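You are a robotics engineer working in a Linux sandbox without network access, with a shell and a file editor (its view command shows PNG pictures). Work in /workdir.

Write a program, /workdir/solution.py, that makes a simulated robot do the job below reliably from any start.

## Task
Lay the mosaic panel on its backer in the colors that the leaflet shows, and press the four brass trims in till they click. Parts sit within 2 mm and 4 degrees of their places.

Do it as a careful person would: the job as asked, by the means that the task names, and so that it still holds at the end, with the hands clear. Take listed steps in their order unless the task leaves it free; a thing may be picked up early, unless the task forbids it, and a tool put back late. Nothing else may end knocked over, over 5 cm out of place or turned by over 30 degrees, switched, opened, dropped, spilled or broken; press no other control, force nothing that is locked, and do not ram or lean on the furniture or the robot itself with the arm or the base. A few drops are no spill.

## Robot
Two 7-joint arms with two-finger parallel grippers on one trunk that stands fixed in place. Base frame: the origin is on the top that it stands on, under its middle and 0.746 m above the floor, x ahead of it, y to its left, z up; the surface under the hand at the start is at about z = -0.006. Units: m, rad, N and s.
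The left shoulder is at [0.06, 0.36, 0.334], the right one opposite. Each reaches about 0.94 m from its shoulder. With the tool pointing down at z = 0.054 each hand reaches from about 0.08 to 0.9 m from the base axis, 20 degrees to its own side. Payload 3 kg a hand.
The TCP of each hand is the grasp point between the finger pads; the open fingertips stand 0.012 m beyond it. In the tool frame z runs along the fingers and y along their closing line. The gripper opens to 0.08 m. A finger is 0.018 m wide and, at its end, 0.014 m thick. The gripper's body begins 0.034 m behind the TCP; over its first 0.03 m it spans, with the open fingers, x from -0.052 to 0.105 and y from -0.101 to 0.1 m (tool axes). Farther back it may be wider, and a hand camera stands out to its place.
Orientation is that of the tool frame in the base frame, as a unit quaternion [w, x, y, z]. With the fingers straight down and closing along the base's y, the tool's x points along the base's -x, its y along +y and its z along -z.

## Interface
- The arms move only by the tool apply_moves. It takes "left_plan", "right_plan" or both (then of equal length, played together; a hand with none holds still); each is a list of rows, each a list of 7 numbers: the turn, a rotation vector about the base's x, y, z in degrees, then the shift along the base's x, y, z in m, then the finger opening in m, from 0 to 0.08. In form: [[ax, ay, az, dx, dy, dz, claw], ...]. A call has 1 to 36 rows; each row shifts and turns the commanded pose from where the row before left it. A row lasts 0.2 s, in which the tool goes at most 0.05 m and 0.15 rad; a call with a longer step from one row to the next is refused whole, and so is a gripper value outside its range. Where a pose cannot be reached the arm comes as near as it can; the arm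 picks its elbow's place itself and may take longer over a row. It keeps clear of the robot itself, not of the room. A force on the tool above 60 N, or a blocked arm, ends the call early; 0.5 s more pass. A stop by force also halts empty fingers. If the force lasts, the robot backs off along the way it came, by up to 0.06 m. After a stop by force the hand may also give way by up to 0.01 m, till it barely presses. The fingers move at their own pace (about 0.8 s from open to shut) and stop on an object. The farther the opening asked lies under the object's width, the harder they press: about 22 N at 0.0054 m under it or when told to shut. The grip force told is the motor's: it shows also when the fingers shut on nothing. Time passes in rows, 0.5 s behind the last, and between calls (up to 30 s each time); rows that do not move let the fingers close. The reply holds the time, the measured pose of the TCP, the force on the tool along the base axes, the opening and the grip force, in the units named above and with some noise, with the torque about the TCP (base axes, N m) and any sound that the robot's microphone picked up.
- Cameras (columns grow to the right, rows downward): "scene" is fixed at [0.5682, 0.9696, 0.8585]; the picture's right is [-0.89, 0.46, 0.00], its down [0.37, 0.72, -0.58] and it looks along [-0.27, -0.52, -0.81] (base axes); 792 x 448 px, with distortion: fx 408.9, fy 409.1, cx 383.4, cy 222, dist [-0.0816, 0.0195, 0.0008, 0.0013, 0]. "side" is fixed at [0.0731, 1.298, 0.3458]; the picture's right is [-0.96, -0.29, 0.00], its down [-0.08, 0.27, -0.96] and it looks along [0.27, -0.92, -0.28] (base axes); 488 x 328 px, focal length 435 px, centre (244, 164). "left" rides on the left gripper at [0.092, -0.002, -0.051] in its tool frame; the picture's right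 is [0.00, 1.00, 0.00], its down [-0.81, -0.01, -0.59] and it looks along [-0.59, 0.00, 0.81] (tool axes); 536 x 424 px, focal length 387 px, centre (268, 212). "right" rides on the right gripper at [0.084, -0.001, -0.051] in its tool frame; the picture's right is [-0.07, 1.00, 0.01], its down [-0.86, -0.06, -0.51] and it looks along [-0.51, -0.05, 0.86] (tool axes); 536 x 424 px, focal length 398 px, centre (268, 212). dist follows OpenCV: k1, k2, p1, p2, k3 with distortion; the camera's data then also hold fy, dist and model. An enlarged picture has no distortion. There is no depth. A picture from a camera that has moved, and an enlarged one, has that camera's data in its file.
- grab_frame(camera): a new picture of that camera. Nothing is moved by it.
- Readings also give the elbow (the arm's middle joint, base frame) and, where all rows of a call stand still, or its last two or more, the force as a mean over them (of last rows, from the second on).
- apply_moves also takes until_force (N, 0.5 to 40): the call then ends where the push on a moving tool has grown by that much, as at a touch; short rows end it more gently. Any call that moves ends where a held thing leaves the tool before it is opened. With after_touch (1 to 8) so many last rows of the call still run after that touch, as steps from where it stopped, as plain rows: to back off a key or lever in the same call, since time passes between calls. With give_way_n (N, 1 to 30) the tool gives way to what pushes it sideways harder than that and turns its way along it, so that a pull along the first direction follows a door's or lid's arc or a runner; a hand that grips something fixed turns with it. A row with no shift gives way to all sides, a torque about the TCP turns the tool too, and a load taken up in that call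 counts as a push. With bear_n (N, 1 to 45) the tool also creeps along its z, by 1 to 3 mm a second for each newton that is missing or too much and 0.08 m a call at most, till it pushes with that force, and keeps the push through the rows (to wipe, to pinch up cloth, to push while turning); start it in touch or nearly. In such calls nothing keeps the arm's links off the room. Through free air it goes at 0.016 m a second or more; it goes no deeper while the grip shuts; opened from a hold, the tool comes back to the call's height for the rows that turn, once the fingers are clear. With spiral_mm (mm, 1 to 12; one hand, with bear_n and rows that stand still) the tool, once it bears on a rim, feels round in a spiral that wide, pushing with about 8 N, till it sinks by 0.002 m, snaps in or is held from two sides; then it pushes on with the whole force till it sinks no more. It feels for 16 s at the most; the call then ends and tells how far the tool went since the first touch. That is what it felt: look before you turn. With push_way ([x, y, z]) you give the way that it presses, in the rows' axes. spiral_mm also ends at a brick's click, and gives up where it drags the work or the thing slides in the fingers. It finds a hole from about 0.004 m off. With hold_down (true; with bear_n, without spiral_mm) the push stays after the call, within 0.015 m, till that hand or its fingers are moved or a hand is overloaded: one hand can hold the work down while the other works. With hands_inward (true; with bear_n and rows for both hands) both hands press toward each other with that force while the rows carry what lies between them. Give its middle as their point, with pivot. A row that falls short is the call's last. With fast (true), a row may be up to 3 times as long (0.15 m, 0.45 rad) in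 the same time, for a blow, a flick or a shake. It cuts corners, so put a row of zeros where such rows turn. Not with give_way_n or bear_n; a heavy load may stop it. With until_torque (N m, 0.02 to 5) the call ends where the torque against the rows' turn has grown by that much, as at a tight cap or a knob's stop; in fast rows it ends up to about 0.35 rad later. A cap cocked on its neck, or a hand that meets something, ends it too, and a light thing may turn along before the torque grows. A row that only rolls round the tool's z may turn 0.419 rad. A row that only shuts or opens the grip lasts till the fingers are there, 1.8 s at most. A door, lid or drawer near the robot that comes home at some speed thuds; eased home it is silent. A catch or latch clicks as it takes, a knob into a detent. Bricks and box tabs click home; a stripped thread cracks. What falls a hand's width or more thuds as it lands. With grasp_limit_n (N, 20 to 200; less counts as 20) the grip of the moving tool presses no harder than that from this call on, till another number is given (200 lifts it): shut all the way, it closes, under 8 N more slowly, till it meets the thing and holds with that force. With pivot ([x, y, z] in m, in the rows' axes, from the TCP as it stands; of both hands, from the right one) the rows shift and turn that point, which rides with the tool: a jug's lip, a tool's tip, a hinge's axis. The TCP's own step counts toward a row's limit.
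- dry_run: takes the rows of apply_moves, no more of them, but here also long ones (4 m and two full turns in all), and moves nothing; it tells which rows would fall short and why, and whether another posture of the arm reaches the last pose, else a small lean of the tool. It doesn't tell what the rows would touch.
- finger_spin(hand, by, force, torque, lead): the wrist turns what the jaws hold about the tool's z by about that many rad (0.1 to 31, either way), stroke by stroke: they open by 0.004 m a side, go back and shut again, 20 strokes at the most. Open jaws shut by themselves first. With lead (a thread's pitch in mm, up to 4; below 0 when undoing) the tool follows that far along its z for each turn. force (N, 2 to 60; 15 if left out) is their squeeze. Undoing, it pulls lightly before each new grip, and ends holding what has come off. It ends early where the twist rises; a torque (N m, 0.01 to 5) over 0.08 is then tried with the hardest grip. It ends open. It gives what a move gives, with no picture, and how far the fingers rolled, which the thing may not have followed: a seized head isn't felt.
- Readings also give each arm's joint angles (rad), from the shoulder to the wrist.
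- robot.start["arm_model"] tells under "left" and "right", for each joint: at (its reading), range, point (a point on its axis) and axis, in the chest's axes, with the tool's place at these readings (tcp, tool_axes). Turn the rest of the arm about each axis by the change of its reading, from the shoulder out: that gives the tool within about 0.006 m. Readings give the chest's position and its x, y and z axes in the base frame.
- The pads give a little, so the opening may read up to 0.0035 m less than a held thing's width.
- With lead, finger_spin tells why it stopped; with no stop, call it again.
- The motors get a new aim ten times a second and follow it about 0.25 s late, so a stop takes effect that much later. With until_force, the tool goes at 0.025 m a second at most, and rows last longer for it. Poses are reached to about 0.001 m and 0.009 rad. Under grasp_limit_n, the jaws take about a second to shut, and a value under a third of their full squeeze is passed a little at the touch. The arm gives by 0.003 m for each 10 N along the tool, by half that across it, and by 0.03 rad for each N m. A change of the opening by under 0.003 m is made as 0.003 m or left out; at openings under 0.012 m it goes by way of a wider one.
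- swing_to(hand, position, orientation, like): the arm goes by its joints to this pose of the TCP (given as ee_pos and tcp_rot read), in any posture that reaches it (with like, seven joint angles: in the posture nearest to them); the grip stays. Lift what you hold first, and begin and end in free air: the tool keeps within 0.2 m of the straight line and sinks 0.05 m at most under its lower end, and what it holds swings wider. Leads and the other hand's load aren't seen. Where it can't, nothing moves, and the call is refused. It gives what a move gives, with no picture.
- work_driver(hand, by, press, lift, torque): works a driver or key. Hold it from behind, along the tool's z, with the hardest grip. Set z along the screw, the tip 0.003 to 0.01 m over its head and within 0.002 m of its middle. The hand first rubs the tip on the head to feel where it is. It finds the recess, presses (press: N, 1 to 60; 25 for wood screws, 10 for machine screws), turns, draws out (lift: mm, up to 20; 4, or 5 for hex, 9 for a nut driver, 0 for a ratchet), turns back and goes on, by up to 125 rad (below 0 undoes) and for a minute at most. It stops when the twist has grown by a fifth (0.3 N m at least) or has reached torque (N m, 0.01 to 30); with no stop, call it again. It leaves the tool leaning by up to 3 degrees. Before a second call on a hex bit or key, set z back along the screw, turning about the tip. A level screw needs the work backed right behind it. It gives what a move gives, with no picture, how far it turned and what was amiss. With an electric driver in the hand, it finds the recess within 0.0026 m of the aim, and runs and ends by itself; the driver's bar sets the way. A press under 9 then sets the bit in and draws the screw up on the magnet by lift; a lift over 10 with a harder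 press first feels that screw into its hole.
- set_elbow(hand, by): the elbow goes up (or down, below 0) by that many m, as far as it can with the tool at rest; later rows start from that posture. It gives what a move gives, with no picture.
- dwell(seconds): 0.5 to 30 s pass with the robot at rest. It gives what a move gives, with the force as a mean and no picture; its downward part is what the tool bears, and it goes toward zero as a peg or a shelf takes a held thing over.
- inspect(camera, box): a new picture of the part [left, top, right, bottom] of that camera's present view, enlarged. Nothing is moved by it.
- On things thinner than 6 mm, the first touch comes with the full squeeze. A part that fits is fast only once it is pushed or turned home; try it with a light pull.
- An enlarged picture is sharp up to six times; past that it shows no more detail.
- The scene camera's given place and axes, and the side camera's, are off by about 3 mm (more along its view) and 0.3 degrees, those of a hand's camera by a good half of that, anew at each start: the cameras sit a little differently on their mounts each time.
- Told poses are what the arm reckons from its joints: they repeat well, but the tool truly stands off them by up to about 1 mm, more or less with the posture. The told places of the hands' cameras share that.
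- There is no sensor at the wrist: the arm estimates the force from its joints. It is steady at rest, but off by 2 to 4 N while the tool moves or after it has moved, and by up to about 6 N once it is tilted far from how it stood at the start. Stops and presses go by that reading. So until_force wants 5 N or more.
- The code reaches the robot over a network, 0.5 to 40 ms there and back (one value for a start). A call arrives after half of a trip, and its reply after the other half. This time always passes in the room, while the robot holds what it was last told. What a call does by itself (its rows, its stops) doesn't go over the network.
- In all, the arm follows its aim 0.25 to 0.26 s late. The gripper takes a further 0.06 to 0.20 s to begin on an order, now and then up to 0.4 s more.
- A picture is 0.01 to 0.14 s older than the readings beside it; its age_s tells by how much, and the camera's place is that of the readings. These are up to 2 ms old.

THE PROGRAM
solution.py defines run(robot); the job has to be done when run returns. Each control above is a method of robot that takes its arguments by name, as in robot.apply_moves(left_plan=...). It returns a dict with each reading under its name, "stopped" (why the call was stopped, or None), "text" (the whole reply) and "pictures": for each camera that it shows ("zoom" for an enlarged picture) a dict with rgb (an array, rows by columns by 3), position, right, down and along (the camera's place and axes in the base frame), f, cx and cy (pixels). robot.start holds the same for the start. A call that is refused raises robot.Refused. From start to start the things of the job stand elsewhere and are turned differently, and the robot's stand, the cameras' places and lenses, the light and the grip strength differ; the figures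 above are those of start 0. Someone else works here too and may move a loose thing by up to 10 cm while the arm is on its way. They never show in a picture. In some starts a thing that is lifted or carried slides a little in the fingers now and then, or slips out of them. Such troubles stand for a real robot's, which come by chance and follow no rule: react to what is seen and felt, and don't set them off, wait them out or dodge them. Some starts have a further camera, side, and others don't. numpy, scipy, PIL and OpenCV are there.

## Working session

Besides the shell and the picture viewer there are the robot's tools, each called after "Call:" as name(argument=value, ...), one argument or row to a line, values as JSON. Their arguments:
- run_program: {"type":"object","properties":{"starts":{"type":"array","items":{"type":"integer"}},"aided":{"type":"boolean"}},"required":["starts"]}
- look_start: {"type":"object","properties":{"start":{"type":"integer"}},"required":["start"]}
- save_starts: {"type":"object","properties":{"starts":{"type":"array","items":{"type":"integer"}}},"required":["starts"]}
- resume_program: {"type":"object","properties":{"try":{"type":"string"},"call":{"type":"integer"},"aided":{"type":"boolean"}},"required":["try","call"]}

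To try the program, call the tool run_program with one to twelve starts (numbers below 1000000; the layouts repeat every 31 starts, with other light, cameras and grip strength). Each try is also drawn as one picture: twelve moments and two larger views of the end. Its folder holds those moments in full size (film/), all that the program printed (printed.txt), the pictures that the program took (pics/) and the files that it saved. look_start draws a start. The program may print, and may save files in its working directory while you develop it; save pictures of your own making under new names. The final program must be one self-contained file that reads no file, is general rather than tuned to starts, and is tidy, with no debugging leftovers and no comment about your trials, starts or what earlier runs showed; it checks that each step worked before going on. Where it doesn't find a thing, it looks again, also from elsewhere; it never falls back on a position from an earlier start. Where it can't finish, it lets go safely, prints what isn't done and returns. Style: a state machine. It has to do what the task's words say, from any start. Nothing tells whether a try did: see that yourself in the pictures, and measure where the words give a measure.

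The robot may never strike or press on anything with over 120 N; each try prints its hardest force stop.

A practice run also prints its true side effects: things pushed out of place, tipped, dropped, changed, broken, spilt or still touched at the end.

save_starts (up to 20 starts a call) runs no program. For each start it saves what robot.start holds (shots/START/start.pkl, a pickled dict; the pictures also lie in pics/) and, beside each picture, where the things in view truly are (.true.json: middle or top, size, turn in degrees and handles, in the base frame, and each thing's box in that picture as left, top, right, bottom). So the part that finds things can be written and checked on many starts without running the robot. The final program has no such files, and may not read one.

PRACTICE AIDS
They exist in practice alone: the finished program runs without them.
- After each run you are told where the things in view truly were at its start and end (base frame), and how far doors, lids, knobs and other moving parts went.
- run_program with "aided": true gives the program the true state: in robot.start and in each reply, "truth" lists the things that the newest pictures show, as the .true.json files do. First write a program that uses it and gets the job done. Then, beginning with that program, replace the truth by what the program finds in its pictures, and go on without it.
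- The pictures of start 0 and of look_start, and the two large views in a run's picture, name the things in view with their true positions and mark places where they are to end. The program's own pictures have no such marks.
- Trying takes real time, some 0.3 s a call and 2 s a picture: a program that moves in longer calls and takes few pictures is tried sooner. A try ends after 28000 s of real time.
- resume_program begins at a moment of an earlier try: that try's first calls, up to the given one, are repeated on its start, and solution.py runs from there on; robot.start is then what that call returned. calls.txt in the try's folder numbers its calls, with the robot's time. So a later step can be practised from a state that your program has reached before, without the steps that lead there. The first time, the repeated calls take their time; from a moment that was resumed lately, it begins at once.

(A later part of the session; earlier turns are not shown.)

```bash
cd /workdir && cat src/h_job.py
```

```text
# --------------------------------------------------------------------------
# The job
# --------------------------------------------------------------------------

STEEP = np.radians(-25)           # with this lean a hand's camera looks nearly straight down
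GAUGE_VIEWS = ((90, 0, 0.24), (90, -25, 0.17), (180, 0, 0.26), (-90, 0, 0.16), (-90, -25, 0.27),
               (-135, 0, 0.3), (-110, 10, 0.24), (135, 0, 0.3))     # yaw, lean, distance
TILE_GRIP, TRIM_GRIP = 3.5 * MM, 4.5 * MM         # how far down its sides the fingers hold a part
FAIR_FIT, GOOD_FIT = 0.5, 0.67
MOST_SETBACKS, MOST_MOVES = 14, 40                # with no slot filled in between
MOST_TRIES = 5                                    # at a stray part that does not move


class Job:
    """The state machine. Each state is a method that returns the next state.

    clear > find > scout > gauge > survey > choose, and from there:
        pick > place > seat or latch > choose         lays a tile or a trim
        pick > put > choose, or drag > choose         makes room
        fish > put, or shove                          rescues a part that has fallen onto something
        fish > tip_over, or fish > hand_over > put    rights a part that has fallen onto its side
        inspect > finish                              when all slots are filled
    A Setback in any state leads to let_go > regain > search > choose.
    """

    def __init__(self, robot):
        self.robot, self.room = robot, Room()
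        self.arms = left, right = [Arm(robot, name, self.room) for name in HANDS]
        left.other, right.other = right, left
        self.backer = self.bench = self.mat_tint = self.move = None
        self.slots, self.parts = [], []
        self.suspect = []                         # places where a missing part may lie
        self.rescued = []                         # places where a stray part was tackled
        self.slid = 0.0                           # how far the robot has slid the backer across its rows
        self.least_fit = GOOD_FIT                 # asked of the backer, whose ribs show less as it fills
        self.setbacks = self.moves = 0
        self.surveyed = self.inspected = False

    def run(self):
        state = self.clear
        while state:
            try:
                state = state()
            except (Setback, self.robot.Refused) as trouble:
                print(f"{state.__name__}: {trouble}")
                self.setbacks += 1
                state = self.let_go

    # Looking

    def look(self, point, distance, yaws, leans, arm=None, near=None):
        """A view of a point from the handiest of the given sides."""
        options = []
        for one, yaw, (rank, lean) in itertools.product([arm] if arm else self.arms, yaws, enumerate(leans)):
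            for q, strain in zip(*one.vantage(np.asarray(point, float), distance, yaw, lean)):
                way = np.abs(q - one.joints).max() if near is None else 4 * np.abs(q - near).max()
                options.append((strain + 0.3 * way + 0.6 * rank, one, q))
        if not options:
            raise OutOfReach("no camera can be brought there")
        _, arm, q = min(options, key=lambda option: option[0])
        arm.go(q)
        return arm.snap()

    def look_closely(self, point, distance, *how):
        """A view from that distance or, where the hand has no room, from farther off."""
        for far in (distance, distance + 0.07):
            with suppress(OutOfReach):
                return self.look(point, far, *how)
        return self.look(point, 0.45, *how)

    def scan(self, ys):
        """Views from high above along the table; after each setback they are taken from a little elsewhere."""
        dx, dy = 0.04 * np.sin(2.4 * self.setbacks), 0.08 * np.sin(1.3 * self.setbacks)
        for arm in self.arms:
            arm.set_fingers(FULL_OPEN)
        for y in ys:
            with suppress(OutOfReach):
                yield self.look([0.3 + dx, y + dy, self.room.table], 0.46, SIDEWAYS, [STEEP, 0])

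    def circle(self, point, distance):
        """Views of a point from three sides."""
        for arm in self.arms:
            arm.set_fingers(FULL_OPEN)
        for yaw in np.radians([75, 180, -75]) + 0.4 * np.sin(2.4 * self.setbacks):
            with suppress(OutOfReach):
                yield self.look_closely(point, distance, yaw + np.radians([0, -30, 30]), [STEEP / 4, -STEEP / 3, STEEP])

    def grey(self, view):
        """How the backer's grey looks in a view."""
        return mat_colour(view, self.backer) / self.mat_tint

    def sizes(self, kinds):
        return {kind: SIZES[kind] * self.backer.scale for kind in kinds}

    def open_slots(self):
        return [slot for slot in self.slots if not slot.filled]

    def planner(self):
        return Planner(self.arms, self.backer, self.slots, self.parts, self.bench)

    def plan(self, method, *args):
        """A move by one of the planner's methods, or None. The margin before the stands is given up only in need."""
        for leeway in (0, 5 * MM, 10 * MM):
            self.room.leeway = leeway
            if move := method(self.planner(), *args):
                return move
        self.room.leeway = 0.0
        return None

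    def missing(self):
        """The kinds and colours of which fewer loose parts are known than are needed."""
        return list(Counter((slot.kind, slot.colour) for slot in self.open_slots())
                    - Counter((part.kind, part.colour) for part in self.parts))

    def track_backer(self):
        """Look at the whole backer and bring its pose up to date."""
        view = self.look(self.backer.box.pose.pos, 0.36, ALL_ROUND, [STEEP, 0])
        backer, score = follow_backer(view, self.backer, self.slots)
        if score < self.least_fit:
            raise Setback("the backer is not where it was")
        self.backer, self.least_fit = backer, np.clip(score - 0.08, FAIR_FIT, GOOD_FIT)

    def track_part(self, part, arm, near):
        """Look at a part from close by and bring its pose up to date."""
        box = part.box
        leans = [*np.roll([STEEP, 0], self.setbacks + (part.kind in TILES)), -STEEP]
        distance = 0.09 + 1.2 * box.size[0] + 0.025 * (self.setbacks % 4)
        view = self.look_closely(box.pose.pos, distance, box.pose.yaw + ALL_ROUND, leans, arm, near)
        found = find_parts(view, {part.kind: box.size}, box.pose.pos - box.size[2] / 2 * UP, box.size[0] / 2 + 0.04,
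                           self.grey(view), lambda other: np.linalg.norm(other.pose.pos - box.pose.pos) < 0.02, 0.45)
        if not found or colour_gap(found[0].tint, TINTS[part.colour]) > 0.35:
            raise Setback(f"the {part.colour} {part.kind} is not where it was")
        part.box = found[0].box
        return float(np.abs(part.box.pose.pos - box.pose.pos).max())

    # States: getting to know the table

    def clear(self):
        """Lift both hands over the leaflet stands and take them aside."""
        for arm in self.arms:
            arm.rise(max(0.0, 0.36 - arm.pose.pos[2]))
        for arm in self.arms:
            arm.park()
        return self.find

    def find(self):
        """Search the table for the backer, outward from its last place or from the middle."""
        first = self.backer.pose.pos[1] if self.backer else 0.05
        scales = [self.backer.scale] if self.bench else np.arange(0.84, 1.17, 0.015)
        for view in self.scan(first + 0.14 * np.array([0, -1, 1, 2, 3, -2, -3, 4, -4, 5, -5])):
            if backer := find_backer(view, self.room.table, scales, self.slots):
                self.backer = backer
                if self.bench:
                    self.least_fit = FAIR_FIT
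                    self.track_backer()
                    return self.search
                self.mat_tint = mat_colour(view, backer) / view.usual_colour(backer.face())
                return self.scout
        raise Setback("the backer is nowhere to be seen")

    def scout(self):
        """See where the leaflet stands begin, and read the leaflet."""
        y = self.backer.pose.pos[1]
        views = list(self.scan(y + np.linspace(0.36, -0.36, 5)))
        self.room.foot_y, self.room.foot_x = find_stands(views, self.backer)
        self.room.ends = find_ends(views, self.backer, self.room)
        readings = [rows for view in views for rows in read_leaflet(view)]
        for at in y + np.array([-0.2, -0.1, 0.1, 0.3, -0.4]):
            rows = max(readings, key=readings.count, default=None)
            if readings.count(rows) > 1:
                self.slots = make_slots(rows)
                return self.gauge
            readings += read_leaflet(self.look([self.room.foot(at), at, 0.05], 0.38, ALL_ROUND[3:6], [0]))
        raise Setback("the leaflet cannot be read")

    def gauge(self):
        """Measure the backer's size and height, and how the cameras truly sit on the hands."""
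        first, second = sorted(self.arms, key=lambda arm: np.linalg.norm(arm.model.shoulder - self.backer.pose.pos))
        views = list(itertools.islice(self.gauge_views(first), 5))
        _, backer = calibrate(views, self.backer, (0.02, 0.02, 0.05, 0.03))
        crest = backer.to_world([0, ROW_PITCH / 2, PLATE[2] + RIB_HIGH])
        error = self.feel(first, crest, backer.pose.yaw + np.delete(ALL_ROUND, [0, 4]), 12 * MM)
        first.rise(0.04)
        if abs(error) > 5 * MM:
            raise Setback("the backer is not at the height at which it was seen")
        first.mount, self.backer = calibrate(views, backer.changed([0, 0, error, 0, 0]), (0.02, 0.3 * MM, 0.05, 0.03))
        self.room.table = self.backer.pose.pos[2]
        views = list(itertools.islice(self.gauge_views(second), 5))
        if len(views) > 2:
            second.mount, _ = calibrate(views, self.backer, (0.7 * MM, 0.5 * MM, 0.003, 0.001))
        self.bench = Box(flat_pose(0.37, self.backer.pose.pos[1] + 0.03, self.room.table, 0), np.array([0.5, 0.8, 0]))
        return self.survey

    def gauge_views(self, arm):
        """One arm's views of the backer from many sides; where its middle is too far off, of its nearer end."""
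        middle = self.backer.box.pose.pos
        nearer = np.array([0, np.sign(arm.model.shoulder[1] - middle[1]), 0])
        for yaw, lean, distance in GAUGE_VIEWS:
            for by in (0, 0.06, 0.12):
                with suppress(OutOfReach):
                    yield self.look(middle + by * nearer, distance, np.radians([yaw]), np.radians([lean]), arm)
                    break

    def feel(self, arm, point, yaws, depth):
        """Touch down on a point with the shut fingers; gives how much higher than the point they stop."""
        poses = [tool_pose(point + TIP * UP, yaw) for yaw in yaws]
        q, strain = map(np.concatenate, zip(*(arm.postures([pose, pose.raised(HOVER)]) for pose in poses)))
        if not len(q):
            raise OutOfReach("the hand has no room there")
        arm.set_fingers(0)
        arm.go(q[np.argmin(strain + 0.3 * np.abs(q - arm.joints).max(1))])
        return arm.touch(point[2] - depth) - point[2]

    def survey(self):
        """Find a loose part on the table for each open slot."""
        slots, backer, table, y = self.open_slots(), self.backer, self.room.table, self.bench.pose.pos[1]
        sizes = self.sizes({slot.kind for slot in slots})

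        def on_table(box):
            return (box.gap(backer.box) > -4 * MM and self.room.stand_gap(box) > -0.015
                    and self.room.inside(box.pose.pos) > -0.06)

        sightings = []
        for stations in (np.linspace(-0.39, 0.36, 6), np.linspace(0.44, -0.46, 7)):
            for view in self.scan(y + stations):
                sightings += find_parts(view, sizes, aim_point(view, table), 0.33, self.grey(view), on_table)
            self.parts = merge_parts(sightings, slots)
            if not self.missing():
                break
        self.surveyed = True
        beside = [[dx, dy, 0] for dy in (0.2, 0.36, -0.25, -0.4) for dx in (0.04, -0.14)]
        self.suspect = [*backer.to_world([[-0.06, 0, 0], [0.06, 0, 0]]), *self.bench.pose.to_world(beside)]
        return self.search

    def search(self):
        """Look closely at the next suspect place for parts that are missing."""
        missing = self.missing()
        if not missing or not self.suspect:
            return self.choose
        place, sizes = np.append(self.suspect.pop(0)[:2], self.room.table), self.sizes(SIZES)
        radius = 0.1 + max(sizes[kind][0] for kind, _ in missing) / 2
        views = list(self.circle(place, 0.12 + radius))
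        for kind, colour in missing if len(views) > 1 else []:
            seats = [self.backer.seat(slot) for slot in self.open_slots() if (slot.kind, slot.colour) == (kind, colour)]
            box, score = find_stray(views, list(map(self.grey, views)), sizes[kind], colour, place, radius,
                                    seats, self.may_lie)
            if score > 0.62:
                self.parts.append(fallen_part(kind, colour, box, self.room.table))
        return self.search

    def may_lie(self, box, slack):
        """Whether a missing part can lie like this."""
        solids = [self.backer.box.shifted(-RIB_HIGH * UP), *self.backer.laid(self.slots)]
        solids += [part.box for part in self.parts]
        return (self.room.stand_gap(box) > -0.015 and self.tries_at(box) < MOST_TRIES
                and can_rest(box, solids, self.room.table, slack))

    def tries_at(self, box):
        return sum(np.linalg.norm(place - box.pose.pos) < 5 * MM for place in self.rescued)

    def choose(self):
        """Decide on the next move: the leaflet's steps go in their order, then the backer goes back to its place."""
        slots = [slot for slot in self.open_slots() if slot.step == self.open_slots()[0].step]
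        self.move, self.moves = None, self.moves + 1
        if self.moves > MOST_MOVES:
            return self.finish
        for part in self.parts:
            if part.stray:
                self.move = self.plan(Planner.rescue, part, slots, self.tries_at(part.box))
                self.rescued.append(part.box.pose.pos)
                if not self.move:
                    self.parts.remove(part)
                    raise Setback(f"the fallen {part.kind} is out of reach")
                return self.shove if self.move.drags else self.fish
        if slots and not self.surveyed and (self.missing() or self.setbacks > 1):
            return self.survey
        if slots:
            self.move = self.plan(Planner.next_move, slots)
            if not self.move:
                raise Setback("there is no room to get at the next part or its place")
        elif abs(self.slid) > 0.018:
            self.move = next(filter(None, map(self.planner().haul, np.array([-0.85, -0.6, -0.4]) * self.slid)), None)
        if not self.move:
            return self.finish if self.inspected else self.inspect
        return self.drag if self.move.drags else self.pick

    # States: moving things

    def pick(self):
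        """Grip the chosen part and lift it."""
        move, arm, part = self.move, self.move.arm, self.move.part
        planned = part.box
        arm.set_fingers(grip_span(planned, move.grip) + 2 * PLAY)
        if self.track_part(part, arm, move.start) > 4 * MM:
            return self.choose
        box = part.box = min(half_turns(part.box), key=lambda way: abs(wrap(way.pose.yaw - planned.pose.yaw)))
        arm.aim((box.pose * move.grip).raised(HOVER), move.start)
        floor = arm.touch(box.bottom - 6 * MM)
        if floor > box.bottom + 3 * MM + FINGER_WIDE / 2 * np.sin(move.grip.tilt):
            raise Setback("something lies under the fingers")
        box = box.shifted((floor - box.bottom) * UP) if move.slot else box
        depth = TILE_GRIP if part.kind in TILES else TRIM_GRIP
        arm.rise_to(box.top - depth if move.slot else floor + 2 * MM)
        self.lift(box)
        self.check_grip()
        return self.place if move.slot else self.put

    def fish(self):
        """Grip a stray part as deeply as the things round it allow, and lift it."""
        move, arm, box = self.move, self.move.arm, self.move.part.box
        arm.set_fingers(grip_span(box, move.grip) + 3 * PLAY)
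        arm.aim((box.pose * move.grip).raised(HOVER), move.start)
        if arm.sink(arm.tip - HOVER - (5 if move.tips else 9) * MM):
            arm.rise_to(arm.tip + 0.7 * MM)
        self.lift(box)
        if not arm.holds:
            raise Setback(f"the {move.part.kind} was not caught")
        return self.hand_over if move.then else self.tip_over if move.tips else self.put

    def hand_over(self):
        """Pass the held trim to the other hand."""
        give, take = self.move, self.move.then
        giver, taker, box = give.arm, take.arm, take.part.box
        giver.aim(give.goal.pose * giver.load.pose.inverse(), give.end)
        self.check_grip()
        taker.set_fingers(0.035)
        taker.travel(taker.posture(box.pose * take.grip * STAND_OFF, take.start))
        taker.advance(0.75 * box.size[2] - STAND_OFF.pos[2])
        taker.set_fingers(0)
        giver.release()
        giver.advance(-0.07)
        self.move, taker.load = take, Box(taker.pose.inverse() * box.pose, box.size)
        self.check_grip()
        return self.hand_over if take.then else self.put

    def tip_over(self):
        """Stand the held tile on its edge, lean it over and let it fall onto its face."""
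        move, arm, goal = self.move, self.move.arm, self.move.goal
        arm.set_down(goal, move.end)
        arm.rise_to(arm.tip + 2 * MM)
        arm.roll(-TIPPING * goal.pose.rot[:, 0], goal.pose.to_world(goal.size * [0, 0.5, -0.5]))
        arm.release()
        arm.advance(-0.07)
        self.suspect = [goal.pose.pos]
        return self.search

    def lift(self, box):
        arm = self.move.arm
        arm.set_fingers(0)
        arm.load = Box(Pose(arm.pose.to_local(box.pose.pos) * [1, 0, 1], self.move.grip.rot.T), box.size)
        self.parts.remove(self.move.part)
        arm.rise(arm.passing_height + 6 * MM - box.bottom)

    def check_grip(self):
        if not -4 * MM < self.move.arm.width - grip_span(self.move.goal, self.move.grip) < 1.5 * MM:
            raise Setback(f"the {self.move.part.kind} is not held as it should be")

    def put(self):
        """Set the held part down at its new place on the table."""
        move = self.move
        move.arm.set_down(move.goal, move.end)
        move.arm.release()
        move.arm.rise(0.05)
        if move.part.stray:
            self.suspect = [move.goal.pose.pos]
            return self.search
        self.parts.append(replace(move.part, box=move.goal))
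        return self.choose

    def drag(self):
        """Slide a part or the backer over the mat under the fingertips."""
        move, part = self.move, self.move.part
        planned, goal = (part or self.backer).box.pose.pos, move.goal.pose.pos
        box = self.track(move.start)
        if np.linalg.norm(box.pose.pos - planned) > 4 * MM:
            return self.choose
        self.slide(box, min(30, 8 + 4 * self.setbacks) if part else 8)
        if part:
            part.box = move.goal
        else:
            self.backer = Backer(self.backer.pose.shifted(goal - box.pose.pos), self.backer.scale)
            self.slid += (goal - box.pose.pos) @ box.pose.rot[:, 1]
        for pushed in self.planner().blockers(part, [move.goal]):
            self.parts.remove(pushed)
            self.surveyed = False
        move.arm.set_fingers(FULL_OPEN)
        after = self.track(move.end).pose.pos
        self.slid += 0 if part else (after - goal) @ box.pose.rot[:, 1]
        if np.linalg.norm(after - box.pose.pos) < 4 * MM:
            raise Setback("it would not slide")
        return self.choose

    def shove(self):
        """Slide a stray part into its seat, or else to where it may be easier to grip."""
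        move = self.move
        self.parts.remove(move.part)
        self.slide(move.part.box.levelled(), 6)
        if move.slot:
            return self.seat if move.slot.kind in TILES else self.latch
        self.suspect = [move.goal.pose.pos]
        return self.regain

    def slide(self, box, force):
        """Bear on a thing and take it to the goal; slowly where a rib or a trim may be met."""
        move, arm = self.move, self.move.arm
        way = (move.goal.pose.pos - box.pose.pos) * [1, 1, 0]
        speed = 0.035 if move.part and not move.part.stray else 0.013
        arm.set_fingers(move.opening)
        arm.aim((Pose(box.pose.pos, move.goal.pose.rot) * move.grip).raised(HOVER), move.start)
        arm.touch(box.top - 8 * MM)
        jammed = arm.play(arm.rows() * 3 + arm.rows(way, speed), bear_n=force)
        arm.rise(0.012 if move.slot else 0.05)
        if jammed:
            raise Setback("it would not slide")

    def track(self, near):
        """The box of the thing that is being moved, as it is seen now."""
        if self.move.part:
            self.track_part(self.move.part, self.move.arm, near)
        else:
            self.track_backer()
        return (self.move.part or self.backer).box

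    def place(self):
        """Bring the held part over its slot, line it up by sight and let it down."""
        move, arm, slot = self.move, self.move.arm, self.move.slot
        arm.bring(move.goal, move.end)
        view = arm.snap()
        self.check_grip()
        held, held_score = fit_held(view, Box(arm.pose * arm.load.pose, arm.load.size))
        if held_score < 0.4:
            raise Setback(f"the {slot.kind} has shifted in the fingers")
        backer, score = locate_backer(view, self.backer, self.slots, [held.grown(MM)])
        if score < 0.7 - 0.03 * min(self.setbacks, 4):
            raise Setback("the backer is not where it was")
        self.backer = Backer(flat_pose(*backer.pose.pos[:2], self.room.table, backer.pose.yaw), backer.scale)
        seat = self.backer.seat(slot)
        level = arm.tip - (held.bottom - seat.bottom)
        arm.aim(tool_pose(arm.pose.pos + (seat.pose.pos - held.pose.pos) * [1, 1, 0],
                          arm.pose.yaw + wrap(seat.pose.yaw - arm.pose.yaw, np.pi)), arm.joints)
        lack = arm.touch(level - 7 * MM) - level
        self.check_grip()
        if lack > (6.5 * MM if slot.kind in TILES else 3 * MM):
            raise Setback(f"the {slot.kind} does not go down into its place")
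        if slot.kind in TILES:
            arm.rise_to(arm.tip + 1.2 * MM)
        arm.release()
        return self.seat if slot.kind in TILES else self.latch

    def seat(self):
        """Wipe over the tile, which pushes a raised edge in, and feel whether it lies flush."""
        arm, slot = self.move.arm, self.move.slot
        top = self.backer.seat(slot).top
        arm.rise_to(max(arm.tip, top + 1.3 * MM))
        arm.set_fingers(0)
        if arm.holds:
            raise Setback(f"the {slot} stands proud")
        arm.rise(4 * MM)
        if arm.touch(top - 4 * MM) > top + 1.5 * MM:
            raise Setback(f"the {slot} does not lie flush")
        return self.done_with(slot)

    def latch(self):
        """Press on the trim, ever harder, till it has clicked. One that lies flush and stays silent is upside down."""
        arm, slot = self.move.arm, self.move.slot
        seat = self.backer.seat(slot)
        arm.rise(seat.top + 7 * MM - arm.tip)
        arm.set_fingers(0)
        arm.touch(seat.top - 3.5 * MM)
        latched = sum(other.filled and other.kind not in TILES for other in self.slots)
        for force in (14, 28, 40, 47, 52, 53):
            arm.press(force)
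            flush = arm.tip < seat.top + 1.8 * MM
            if flush and arm.clicks + arm.other.clicks > latched:
                return self.done_with(slot)
        if flush:
            self.parts.append(Part(slot.kind, seat, slot.colour, stray=True, upside_down=True))
        raise Setback(f"the {slot} has not clicked")

    def done_with(self, slot):
        slot.filled = True
        self.setbacks = self.moves = 0
        self.rescued.clear()
        self.move.arm.rise(0.045)
        return self.choose

    # States: ending

    def inspect(self):
        """Compare the finished panel with the leaflet from three sides; a slot that looks wrong is taken up again."""
        self.track_backer()
        views = [(view, self.grey(view)) for view in self.circle(self.backer.box.pose.pos, 0.34)]
        for slot in self.slots:
            if slot.kind in TILES:
                colours = [(top_colour(view, self.backer.seat(slot)), grey) for view, grey in views]
                slot.filled = any(seen is not None and is_colour(seen / grey, slot.colour) for seen, grey in colours)
        self.inspected = True
        self.suspect = [self.backer.seat(slot).pose.pos for slot in self.open_slots()]
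        return self.search if self.suspect else self.finish

    def let_go(self):
        """After a setback: put down what is held and lift the hands."""
        for arm in self.arms:
            if arm.load and arm.holds:
                self.unload(arm)
            with suppress(Setback, self.robot.Refused):
                arm.release()
                arm.rise(max(0.0, self.room.table + 0.07 - arm.tip))
        move, self.move, self.surveyed = self.move, None, False
        if move and move.part in self.parts:
            self.parts.remove(move.part)
            self.suspect = [move.part.box.pose.pos]
        elif move:
            self.suspect = [move.arm.pose.pos]
        if self.setbacks >= MOST_SETBACKS:
            return self.finish
        return self.regain if self.bench else self.find

    def unload(self, arm):
        """Bring a held part down on a free spot or, if none can be reached, on whatever lies under it."""
        for goal, like in itertools.islice(self.planner().resting_places(arm), 0, 60, 15):
            with suppress(Setback, self.robot.Refused):
                arm.rise(max(0.0, arm.passing_height + 0.02 - arm.tip))
                if arm.holds:
                    arm.set_down(goal, like)
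                return
        with suppress(Setback, self.robot.Refused):
            arm.roll(np.cross(UP, arm.pose.rot[:, 2]), arm.pose.pos)
            arm.sink(self.room.table)

    def regain(self):
        """See whether the backer is still in its place."""
        try:
            self.track_backer()
        except Setback:
            self.setbacks += 1
            return self.find if self.setbacks < MOST_SETBACKS else self.finish
        return self.search

    def finish(self):
        for arm in self.arms:
            with suppress(Setback, self.robot.Refused):
                arm.park()
        if not self.slots:
            print("Not done: the whole panel")
        elif self.open_slots() or not self.inspected:
            print("Not done:", ", ".join(map(str, self.open_slots())) or "the last check")
        else:
            print("The mosaic is laid and all four trims have clicked.")


def run(robot):
    Job(robot).run()
```

```bash
cd /workdir && cat src/a_base.py src/b_kin.py src/d_kit.py
```

```text
"""Lays the mosaic panel as its leaflet shows it and presses the four brass trims home.

The file has six parts: geometry, the arms, the kit, vision, planning, and the
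state machine (class Job) that does the work. Units are m, rad, N and s.
"""
import itertools
import math
from collections import Counter
from contextlib import suppress
from dataclasses import dataclass, replace
from functools import cache, cached_property

import cv2
import numpy as np
from scipy import ndimage
from scipy.optimize import linear_sum_assignment
from scipy.sparse.csgraph import dijkstra
from scipy.spatial.transform import Rotation

MM = 1e-3
UP = np.array([0.0, 0.0, 1.0])
HANDS = ("left", "right")


# --------------------------------------------------------------------------
# Geometry
# --------------------------------------------------------------------------

def turn(vector):
    """Rotation matrix of a rotation vector."""
    return cv2.Rodrigues(np.asarray(vector, float))[0]


def turn_z(angle):
    c, s = np.cos(angle), np.sin(angle)
    return np.array([[c, -s, 0.0], [s, c, 0.0], [0.0, 0.0, 1.0]])


def turn_vector(rot):
    return Rotation.from_matrix(rot).as_rotvec()


def wrap(angle, period=2 * np.pi):
    return (angle + period / 2) % period - period / 2


@dataclass(frozen=True, eq=False)
class Pose:
    pos: np.ndarray
    rot: np.ndarray

    def __mul__(self, other):
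        return Pose(self.pos + self.rot @ other.pos, self.rot @ other.rot)

    def inverse(self):
        return Pose(-self.rot.T @ self.pos, self.rot.T)

    def to_world(self, points):
        return np.asarray(points) @ self.rot.T + self.pos

    def to_local(self, points):
        return (np.asarray(points) - self.pos) @ self.rot

    def shifted(self, by):
        return Pose(self.pos + by, self.rot)

    def raised(self, by):
        return self.shifted(by * UP)

    def nudged(self, step):
        """Shifted by step[:3] and turned by step[3:6], both in its own axes."""
        return self * Pose(np.asarray(step[:3], float), turn(step[3:6]))

    @property
    def yaw(self):
        return float(np.arctan2(self.rot[1, 0], self.rot[0, 0]))

    @property
    def tilt(self):
        return float(np.arccos(min(1.0, abs(self.rot[2, 2]))))


def flat_pose(x, y, z, yaw):
    return Pose(np.array([x, y, z], float), turn_z(yaw))


def tool_pose(pos, yaw, lean=0.0):
    """Fingers down, the camera's side facing yaw; lean tips the wrist toward that side."""
    return Pose(np.asarray(pos, float), turn_z(yaw) @ turn([0, lean, 0]) @ np.diag([1.0, -1.0, -1.0]))


def grid(pose, half_x, half_y, step):
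    """Points that cover a rectangle in the pose's x-y plane; rows run along y, columns along x."""
    nx, ny = int(half_x / step), int(half_y / step)
    x, y = np.meshgrid(np.arange(-nx, nx + 1) * step, np.arange(-ny, ny + 1) * step)
    return pose.to_world(np.stack([x, y, 0 * x], -1))


CORNERS = np.array(list(itertools.product((-0.5, 0.5), repeat=3)))


@dataclass(frozen=True, eq=False)
class Box:
    """A cuboid about its middle: x is its length, y its width, z its height."""
    pose: Pose
    size: np.ndarray

    def corners(self):
        return self.pose.to_world(CORNERS * self.size)

    def grown(self, margin):
        return Box(self.pose, self.size + 2 * np.asarray(margin))

    def shifted(self, by):
        return Box(self.pose.shifted(by), self.size)

    def rolled(self, quarters):
        """The same cuboid with its axes turned by an odd number of quarter turns about its length."""
        return Box(self.pose.nudged([0, 0, 0, quarters * np.pi / 2, 0, 0]), self.size[[0, 2, 1]])

    def levelled(self):
        return Box(flat_pose(*self.pose.pos, self.pose.yaw), self.size)

    @cached_property
    def radius(self):
        return math.hypot(*self.size[:2]) / 2

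    @property
    def top(self):
        return float(self.corners()[:, 2].max())

    @property
    def bottom(self):
        return float(self.corners()[:, 2].min())

    def gap(self, other):
        """Clearance between two level boxes seen from above (below 0: they overlap)."""
        axes = np.hstack([self.pose.rot[:2, :2], other.pose.rot[:2, :2]])
        halves = np.concatenate([self.size[:2], other.size[:2]]) / 2
        return float((np.abs((other.pose.pos - self.pose.pos)[:2] @ axes) - halves @ np.abs(axes.T @ axes)).max())

    def contains(self, points):
        return np.all(np.abs(self.pose.to_local(points)) < self.size / 2, -1)

    def hides(self, eye, points):
        """Which of the points lie in or behind the box as seen from the eye."""
        start = self.pose.to_local(eye)
        way = self.pose.to_local(points) - start + 1e-12
        t1, t2 = (-self.size / 2 - start) / way, (self.size / 2 - start) / way
        enter, leave = np.minimum(t1, t2).max(-1), np.maximum(t1, t2).min(-1)
        return (enter < leave) & (enter < 1) & (leave > 0)


# --------------------------------------------------------------------------
# The arms
# --------------------------------------------------------------------------

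TIP = 0.012                       # the fingertips stand this far beyond the TCP
FINGER_WIDE, FINGER_THICK = 0.018, 0.014
FULL_OPEN = 0.08
FINGER_TIPS = CORNERS * [FINGER_WIDE, FULL_OPEN + 2 * FINGER_THICK, 2 * TIP]

# The hand as balls (x, y, z, radius) in the tool frame: body, camera, side box, wrist, fingertips.
HAND_BALLS = np.array(
    [[x, y, -z, 0.006] for x in (-0.024, 0.024) for y in np.linspace(-0.097, 0.097, 7) for z in (0.04, 0.07, 0.1, 0.15)]
    + [[0.098, 0, -0.063, 0.024], [0.06, 0, -0.08, 0.015], [-0.038, 0, -0.06, 0.024]]
    + [[0, 0, z, 0.052] for z in (-0.15, -0.2, -0.245)] + [[0, y, TIP, 0] for y in (-0.028, 0.028)])


def finger_boxes(tool, opening):
    """The pads and the shanks of both fingers."""
    parts = (((FINGER_THICK / 2, 0.003), (FINGER_WIDE, FINGER_THICK, 0.018)),
             ((0.017, -0.02), (0.022, 0.022, 0.03)))
    return [Box(tool * Pose(np.array([0, side * (opening / 2 + y), z]), np.eye(3)), np.array(size))
            for (y, z), size in parts for side in (-1, 1)]


class ArmModel:
    """Kinematics and bulk of one arm; all methods work on batches of joint angles."""

    def __init__(self, model, chest):
        self.reference = np.array(model["at"])
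        self.low, self.high = np.array(model["range"]).T
        self.high[5] = min(self.high[5], 2.05)      # bent farther, the wrist brings the camera to the forearm
        self.points = chest.to_world(model["point"])
        axes = np.array(model["axis"]) @ chest.rot.T
        self.axes = axes / np.linalg.norm(axes, axis=1, keepdims=True)
        tool_rot = Rotation.from_matrix(np.array(model["tool_axes"]).T).as_matrix()
        self.tool = chest * Pose(np.array(model["tcp"]), tool_rot)
        self.shoulder = self.points[0]
        self.sense = np.sign(self.axes[0, 2])
        self.cross = np.cross(np.eye(3), self.axes[:, None, :])

    def forward(self, q):
        """Joint points, joint axes, tool position and tool rotation."""
        q = np.atleast_2d(q) - self.reference
        rot, shift = np.tile(np.eye(3), (len(q), 1, 1)), np.zeros((len(q), 3))
        points, axes = [], []
        for j, k in enumerate(self.cross):
            points.append(rot @ self.points[j] + shift)
            axes.append(rot @ self.axes[j])
            angle = q[:, j, None, None]
            rot = rot @ (np.eye(3) + np.sin(angle) * k + (1 - np.cos(angle)) * (k @ k))
            shift = points[-1] - rot @ self.points[j]
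        return np.stack(points, 1), np.stack(axes, 1), rot @ self.tool.pos + shift, rot @ self.tool.rot

    def pose_at(self, q):
        _, _, pos, rot = self.forward(q)
        return Pose(pos[0], rot[0])

    def solve(self, pos, rot, q, rounds=25, margin=0.04):
        """Joint angles near q that put the tool at pos and rot, and whether they do."""
        q = np.array(np.atleast_2d(q), float)
        for _ in range(rounds):
            points, axes, at, facing = self.forward(q)
            error = np.c_[pos - at, 0.3 * turn_vector(rot @ facing.transpose(0, 2, 1))]
            reached = np.abs(error).max(1) < 2e-4
            if reached.all():
                break
            jac = np.concatenate([np.cross(axes, at[:, None] - points), 0.3 * axes], 2)
            for _ in range(2):
                gram = jac.transpose(0, 2, 1) @ jac + 1e-4 * np.eye(6)
                step = (jac @ np.linalg.solve(gram, error[..., None]))[..., 0]
                stuck = ((q <= self.low + margin) & (step < 0)) | ((q >= self.high - margin) & (step > 0))
                jac[stuck] = 0
            step *= 0.4 / np.maximum(0.4, np.abs(step).max(1, keepdims=True))
            q = np.clip(q + step, self.low + margin, self.high - margin)
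        return q, reached

    def postures(self, pose):
        """The postures that reach a pose: elbow up, elbow swung out, and forearm rolled over for close work."""
        if np.linalg.norm((pose.pos - self.shoulder)[:2]) > 0.95:
            return np.zeros((0, 7))
        bearing = self.sense * np.arctan2(*(pose.pos - self.shoulder)[1::-1])
        middle = (self.low[6] + self.high[6]) / 2
        seeds = np.array([[bearing - 0.8 * s, 0.3 - 0.7 * abs(s), s, 2.2 + 0.4 * abs(s), 0.8 * s, 0.6, middle]
                          for s in (0, -0.6, 0.6, -1.3, 1.3)]
                         + [[bearing + 0.3 * np.sin(s), 0.3, 0.15 * s, 2.8, s, -0.1, middle]
                            for s in (-2.6, -2.0, -1.3, 1.3, 2.0, 2.6)])
        _, axes, _, rot = self.forward(seeds)
        seeds[:, 6] += wrap(pose.yaw - np.arctan2(rot[:, 1, 0], rot[:, 0, 0])) * np.sign(axes[:, 6, 2])
        q, reached = self.solve(pose.pos, pose.rot, seeds)
        return q[reached]

    def strain(self, q):
        """How awkward postures are: twisted, stretched out or near the ends of the joints."""
        q = np.atleast_2d(q)
        slack = np.minimum(q - self.low, self.high - q)
        return (q[:, 2] ** 2 + 0.25 * q[:, 4] ** 2 + (np.clip(1 - slack / 0.25, 0, 1) ** 2).sum(1)
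                + 2 * np.clip(1.2 - q[:, 3], 0, None))

    def balls(self, q, load):
        """Centres and radii of balls that cover the arm, then the hand; fingertips and load have no radius."""
        p, a, pos, rot = self.forward(q)
        forearm = p[:, 4] + a[:, 4] * np.sum((p[:, 3] - p[:, 4]) * a[:, 4], 1, keepdims=True) * 0.8
        links = ((p[:, 0] - 0.072 * a[:, 1], p[:, 0] + 0.072 * a[:, 1], 3, 0.064),
                 (p[:, 0], p[:, 2], 5, 0.064),
                 (p[:, 3] - 0.058 * a[:, 3], p[:, 3] + 0.058 * a[:, 3], 3, 0.06),
                 (forearm, p[:, 4], 6, 0.06),
                 (p[:, 4] - 0.075 * a[:, 5], p[:, 4] + 0.075 * a[:, 5], 2, 0.066))
        centres = [np.linspace(start, end, n, axis=1) for start, end, n, _ in links]
        hand = np.vstack([HAND_BALLS, np.pad(load.corners(), ((0, 0), (0, 1)))]) if load else HAND_BALLS
        radii = np.concatenate([[r] * n for _, _, n, r in links] + [hand[:, 3]])
        return np.concatenate(centres + [pos[:, None] + hand[:, :3] @ rot.transpose(0, 2, 1)], 1), radii

    def foot_balls(self):
        """Balls (x, y, z, radius) that cover the arm's fixed column and the space that the robot keeps round it."""
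        foot = np.array([[0, 0, 0.02, 0.11], [-0.06, 0, 0.02, 0.128], [0, 0, 0.07, 0.108], [0, 0, 0.12, 0.104],
                         [0, 0, 0.17, 0.098], [0, 0, 0.22, 0.09], [0, 0, 0.28, 0.095]])
        return foot + [*self.shoulder[:2], 0, 0]


# --------------------------------------------------------------------------
# The kit. These are its proportions; its scale is measured on the backer.
# The backer's frame lies under its middle: x runs along the rows, y away from the red mark.
# --------------------------------------------------------------------------

SIZES = {"short tile": (48, 23, 10), "medium tile": (73, 23, 10), "long tile": (98, 23, 10),
         "short trim": (131, 12, 16), "long trim": (259, 12, 16)}
SIZES = {kind: np.array(size) * MM for kind, size in SIZES.items()}
TILES = [kind for kind in SIZES if kind.endswith("tile")]
PLATE = np.array([275, 179, 12]) * MM
FIELD = np.array([231, 135]) * MM                 # the area of the tiles' pockets
ROWS, ROW_PITCH, CHANNEL, JOINT = 5, 27 * MM, 16 * MM, 4 * MM
RIB_THICK, RIB_CREST, RIB_WALL, RIB_HIGH = 3 * MM, 0.4 * MM, 1.6 * MM, 4 * MM
BEVEL, MARK = 0.5 * MM, 84 * MM

# Red, green and blue of the parts as shares of the backer's grey, and of the leaflet's inks as shares of its paper.
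TINTS = {"white": (1.5, 1.5, 1.5), "black": (0.6, 0.6, 0.62), "brown": (0.97, 0.76, 0.65),
         "green": (0.7, 0.95, 0.73), "brass": (1.35, 1.1, 0.48)}
INKS = {"white": (0.92, 0.91, 0.86), "black": (0.22, 0.22, 0.23), "brown": (0.46, 0.28, 0.2),
        "green": (0.23, 0.43, 0.23)}


@dataclass(eq=False)
class Slot:
    """A place on the backer and what belongs in it."""
    kind: str
    colour: str
    x: float
    y: float
    yaw: float
    step: int
    filled: bool = False

    def __str__(self):
        return f"{self.colour} {self.kind} of step {self.step}"

    @property
    def box(self):
        """Its part as it is to lie, in the backer's frame."""
        return Box(flat_pose(self.x, self.y, PLATE[2] + SIZES[self.kind][2] / 2, self.yaw), SIZES[self.kind])


@dataclass(eq=False)
class Part:
    """A loose tile or trim."""
    kind: str
    box: Box
    colour: str = ""
    stray: bool = False           # it lies on its side, or on something other than the table
    upside_down: bool = False
    tint: np.ndarray | None = None
    score: float = 0.0            # how clearly it was seen

    @property
    def on_side(self):
        return self.box.size.argmin() != SIZES[self.kind].argmin()

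    def fits(self, slot):
        return (self.kind, self.colour) == (slot.kind, slot.colour)


@dataclass(frozen=True, eq=False)
class Backer:
    pose: Pose
    scale: float

    @property
    def box(self):
        size = (PLATE + RIB_HIGH * UP) * self.scale
        return Box(self.pose * flat_pose(0, 0, size[2] / 2, 0), size)

    def to_world(self, points):
        return self.pose.to_world(np.multiply(points, self.scale))

    def changed(self, by):
        """Shifted by by[:3] in its own axes, turned by by[3] and grown by the share by[4]."""
        return Backer(self.pose * flat_pose(*by[:4]), self.scale * (1 + by[4]))

    def face(self):
        """Points that cover the top of the plate."""
        return self.to_world(grid(flat_pose(0, 0, PLATE[2], 0), *PLATE[:2] / 2 - MM, 4 * MM))

    def ring(self, outside):
        """Points round the plate, that far outside it."""
        corners = (PLATE / 2 + outside) * [[1, 1, 0], [-1, 1, 0], [-1, -1, 0], [1, -1, 0]]
        return self.to_world(np.linspace(corners, np.roll(corners, 1, 0), 30) + PLATE[2] * UP)

    def seat(self, slot):
        """The slot's part as it is to lie."""
        box = slot.box
        return Box(self.pose * Pose(box.pose.pos * self.scale, box.pose.rot), box.size * self.scale)

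    def laid(self, slots):
        return [self.seat(slot) for slot in slots if slot.filled]


def make_slots(rows):
    """The leaflet's steps: the rows from the far one to the red mark, the short trims, the long trims."""
    slots = []
    for number, row in enumerate(rows):
        x = -FIELD[0] / 2
        for kind, colour in row:
            pitch = SIZES[kind][0] + JOINT
            slots.append(Slot(kind, colour, x + pitch / 2, (ROWS // 2 - number) * ROW_PITCH, 0.0, number + 2))
            x += pitch
    x, y = (FIELD + CHANNEL) / 2
    slots += [Slot("short trim", "brass", side * x, 0.0, np.pi / 2, ROWS + 2) for side in (-1, 1)]
    slots += [Slot("long trim", "brass", 0.0, side * y, 0.0, ROWS + 3) for side in (-1, 1)]
    return slots


def rib_lines(slots):
    """The middle lines of the ribs, as pairs of (x, y) in the backer's frame."""
    x, y = FIELD / 2
    out_x, out_y = FIELD / 2 + CHANNEL
    lines = [((-x, at), (x, at)) for at in np.linspace(-y, y, ROWS + 1)]
    for side in (-1, 1):
        lines += [((-out_x, side * out_y), (out_x, side * out_y)),
                  ((side * x, -y), (side * x, y)), ((side * out_x, -y), (side * out_x, y))]
    for slot in slots:
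        end = slot.x + (SIZES[slot.kind][0] + JOINT) / 2
        if slot.kind in TILES and end < x - JOINT:
            lines.append(((end, slot.y - ROW_PITCH / 2), (end, slot.y + ROW_PITCH / 2)))
    return np.array(lines)
```

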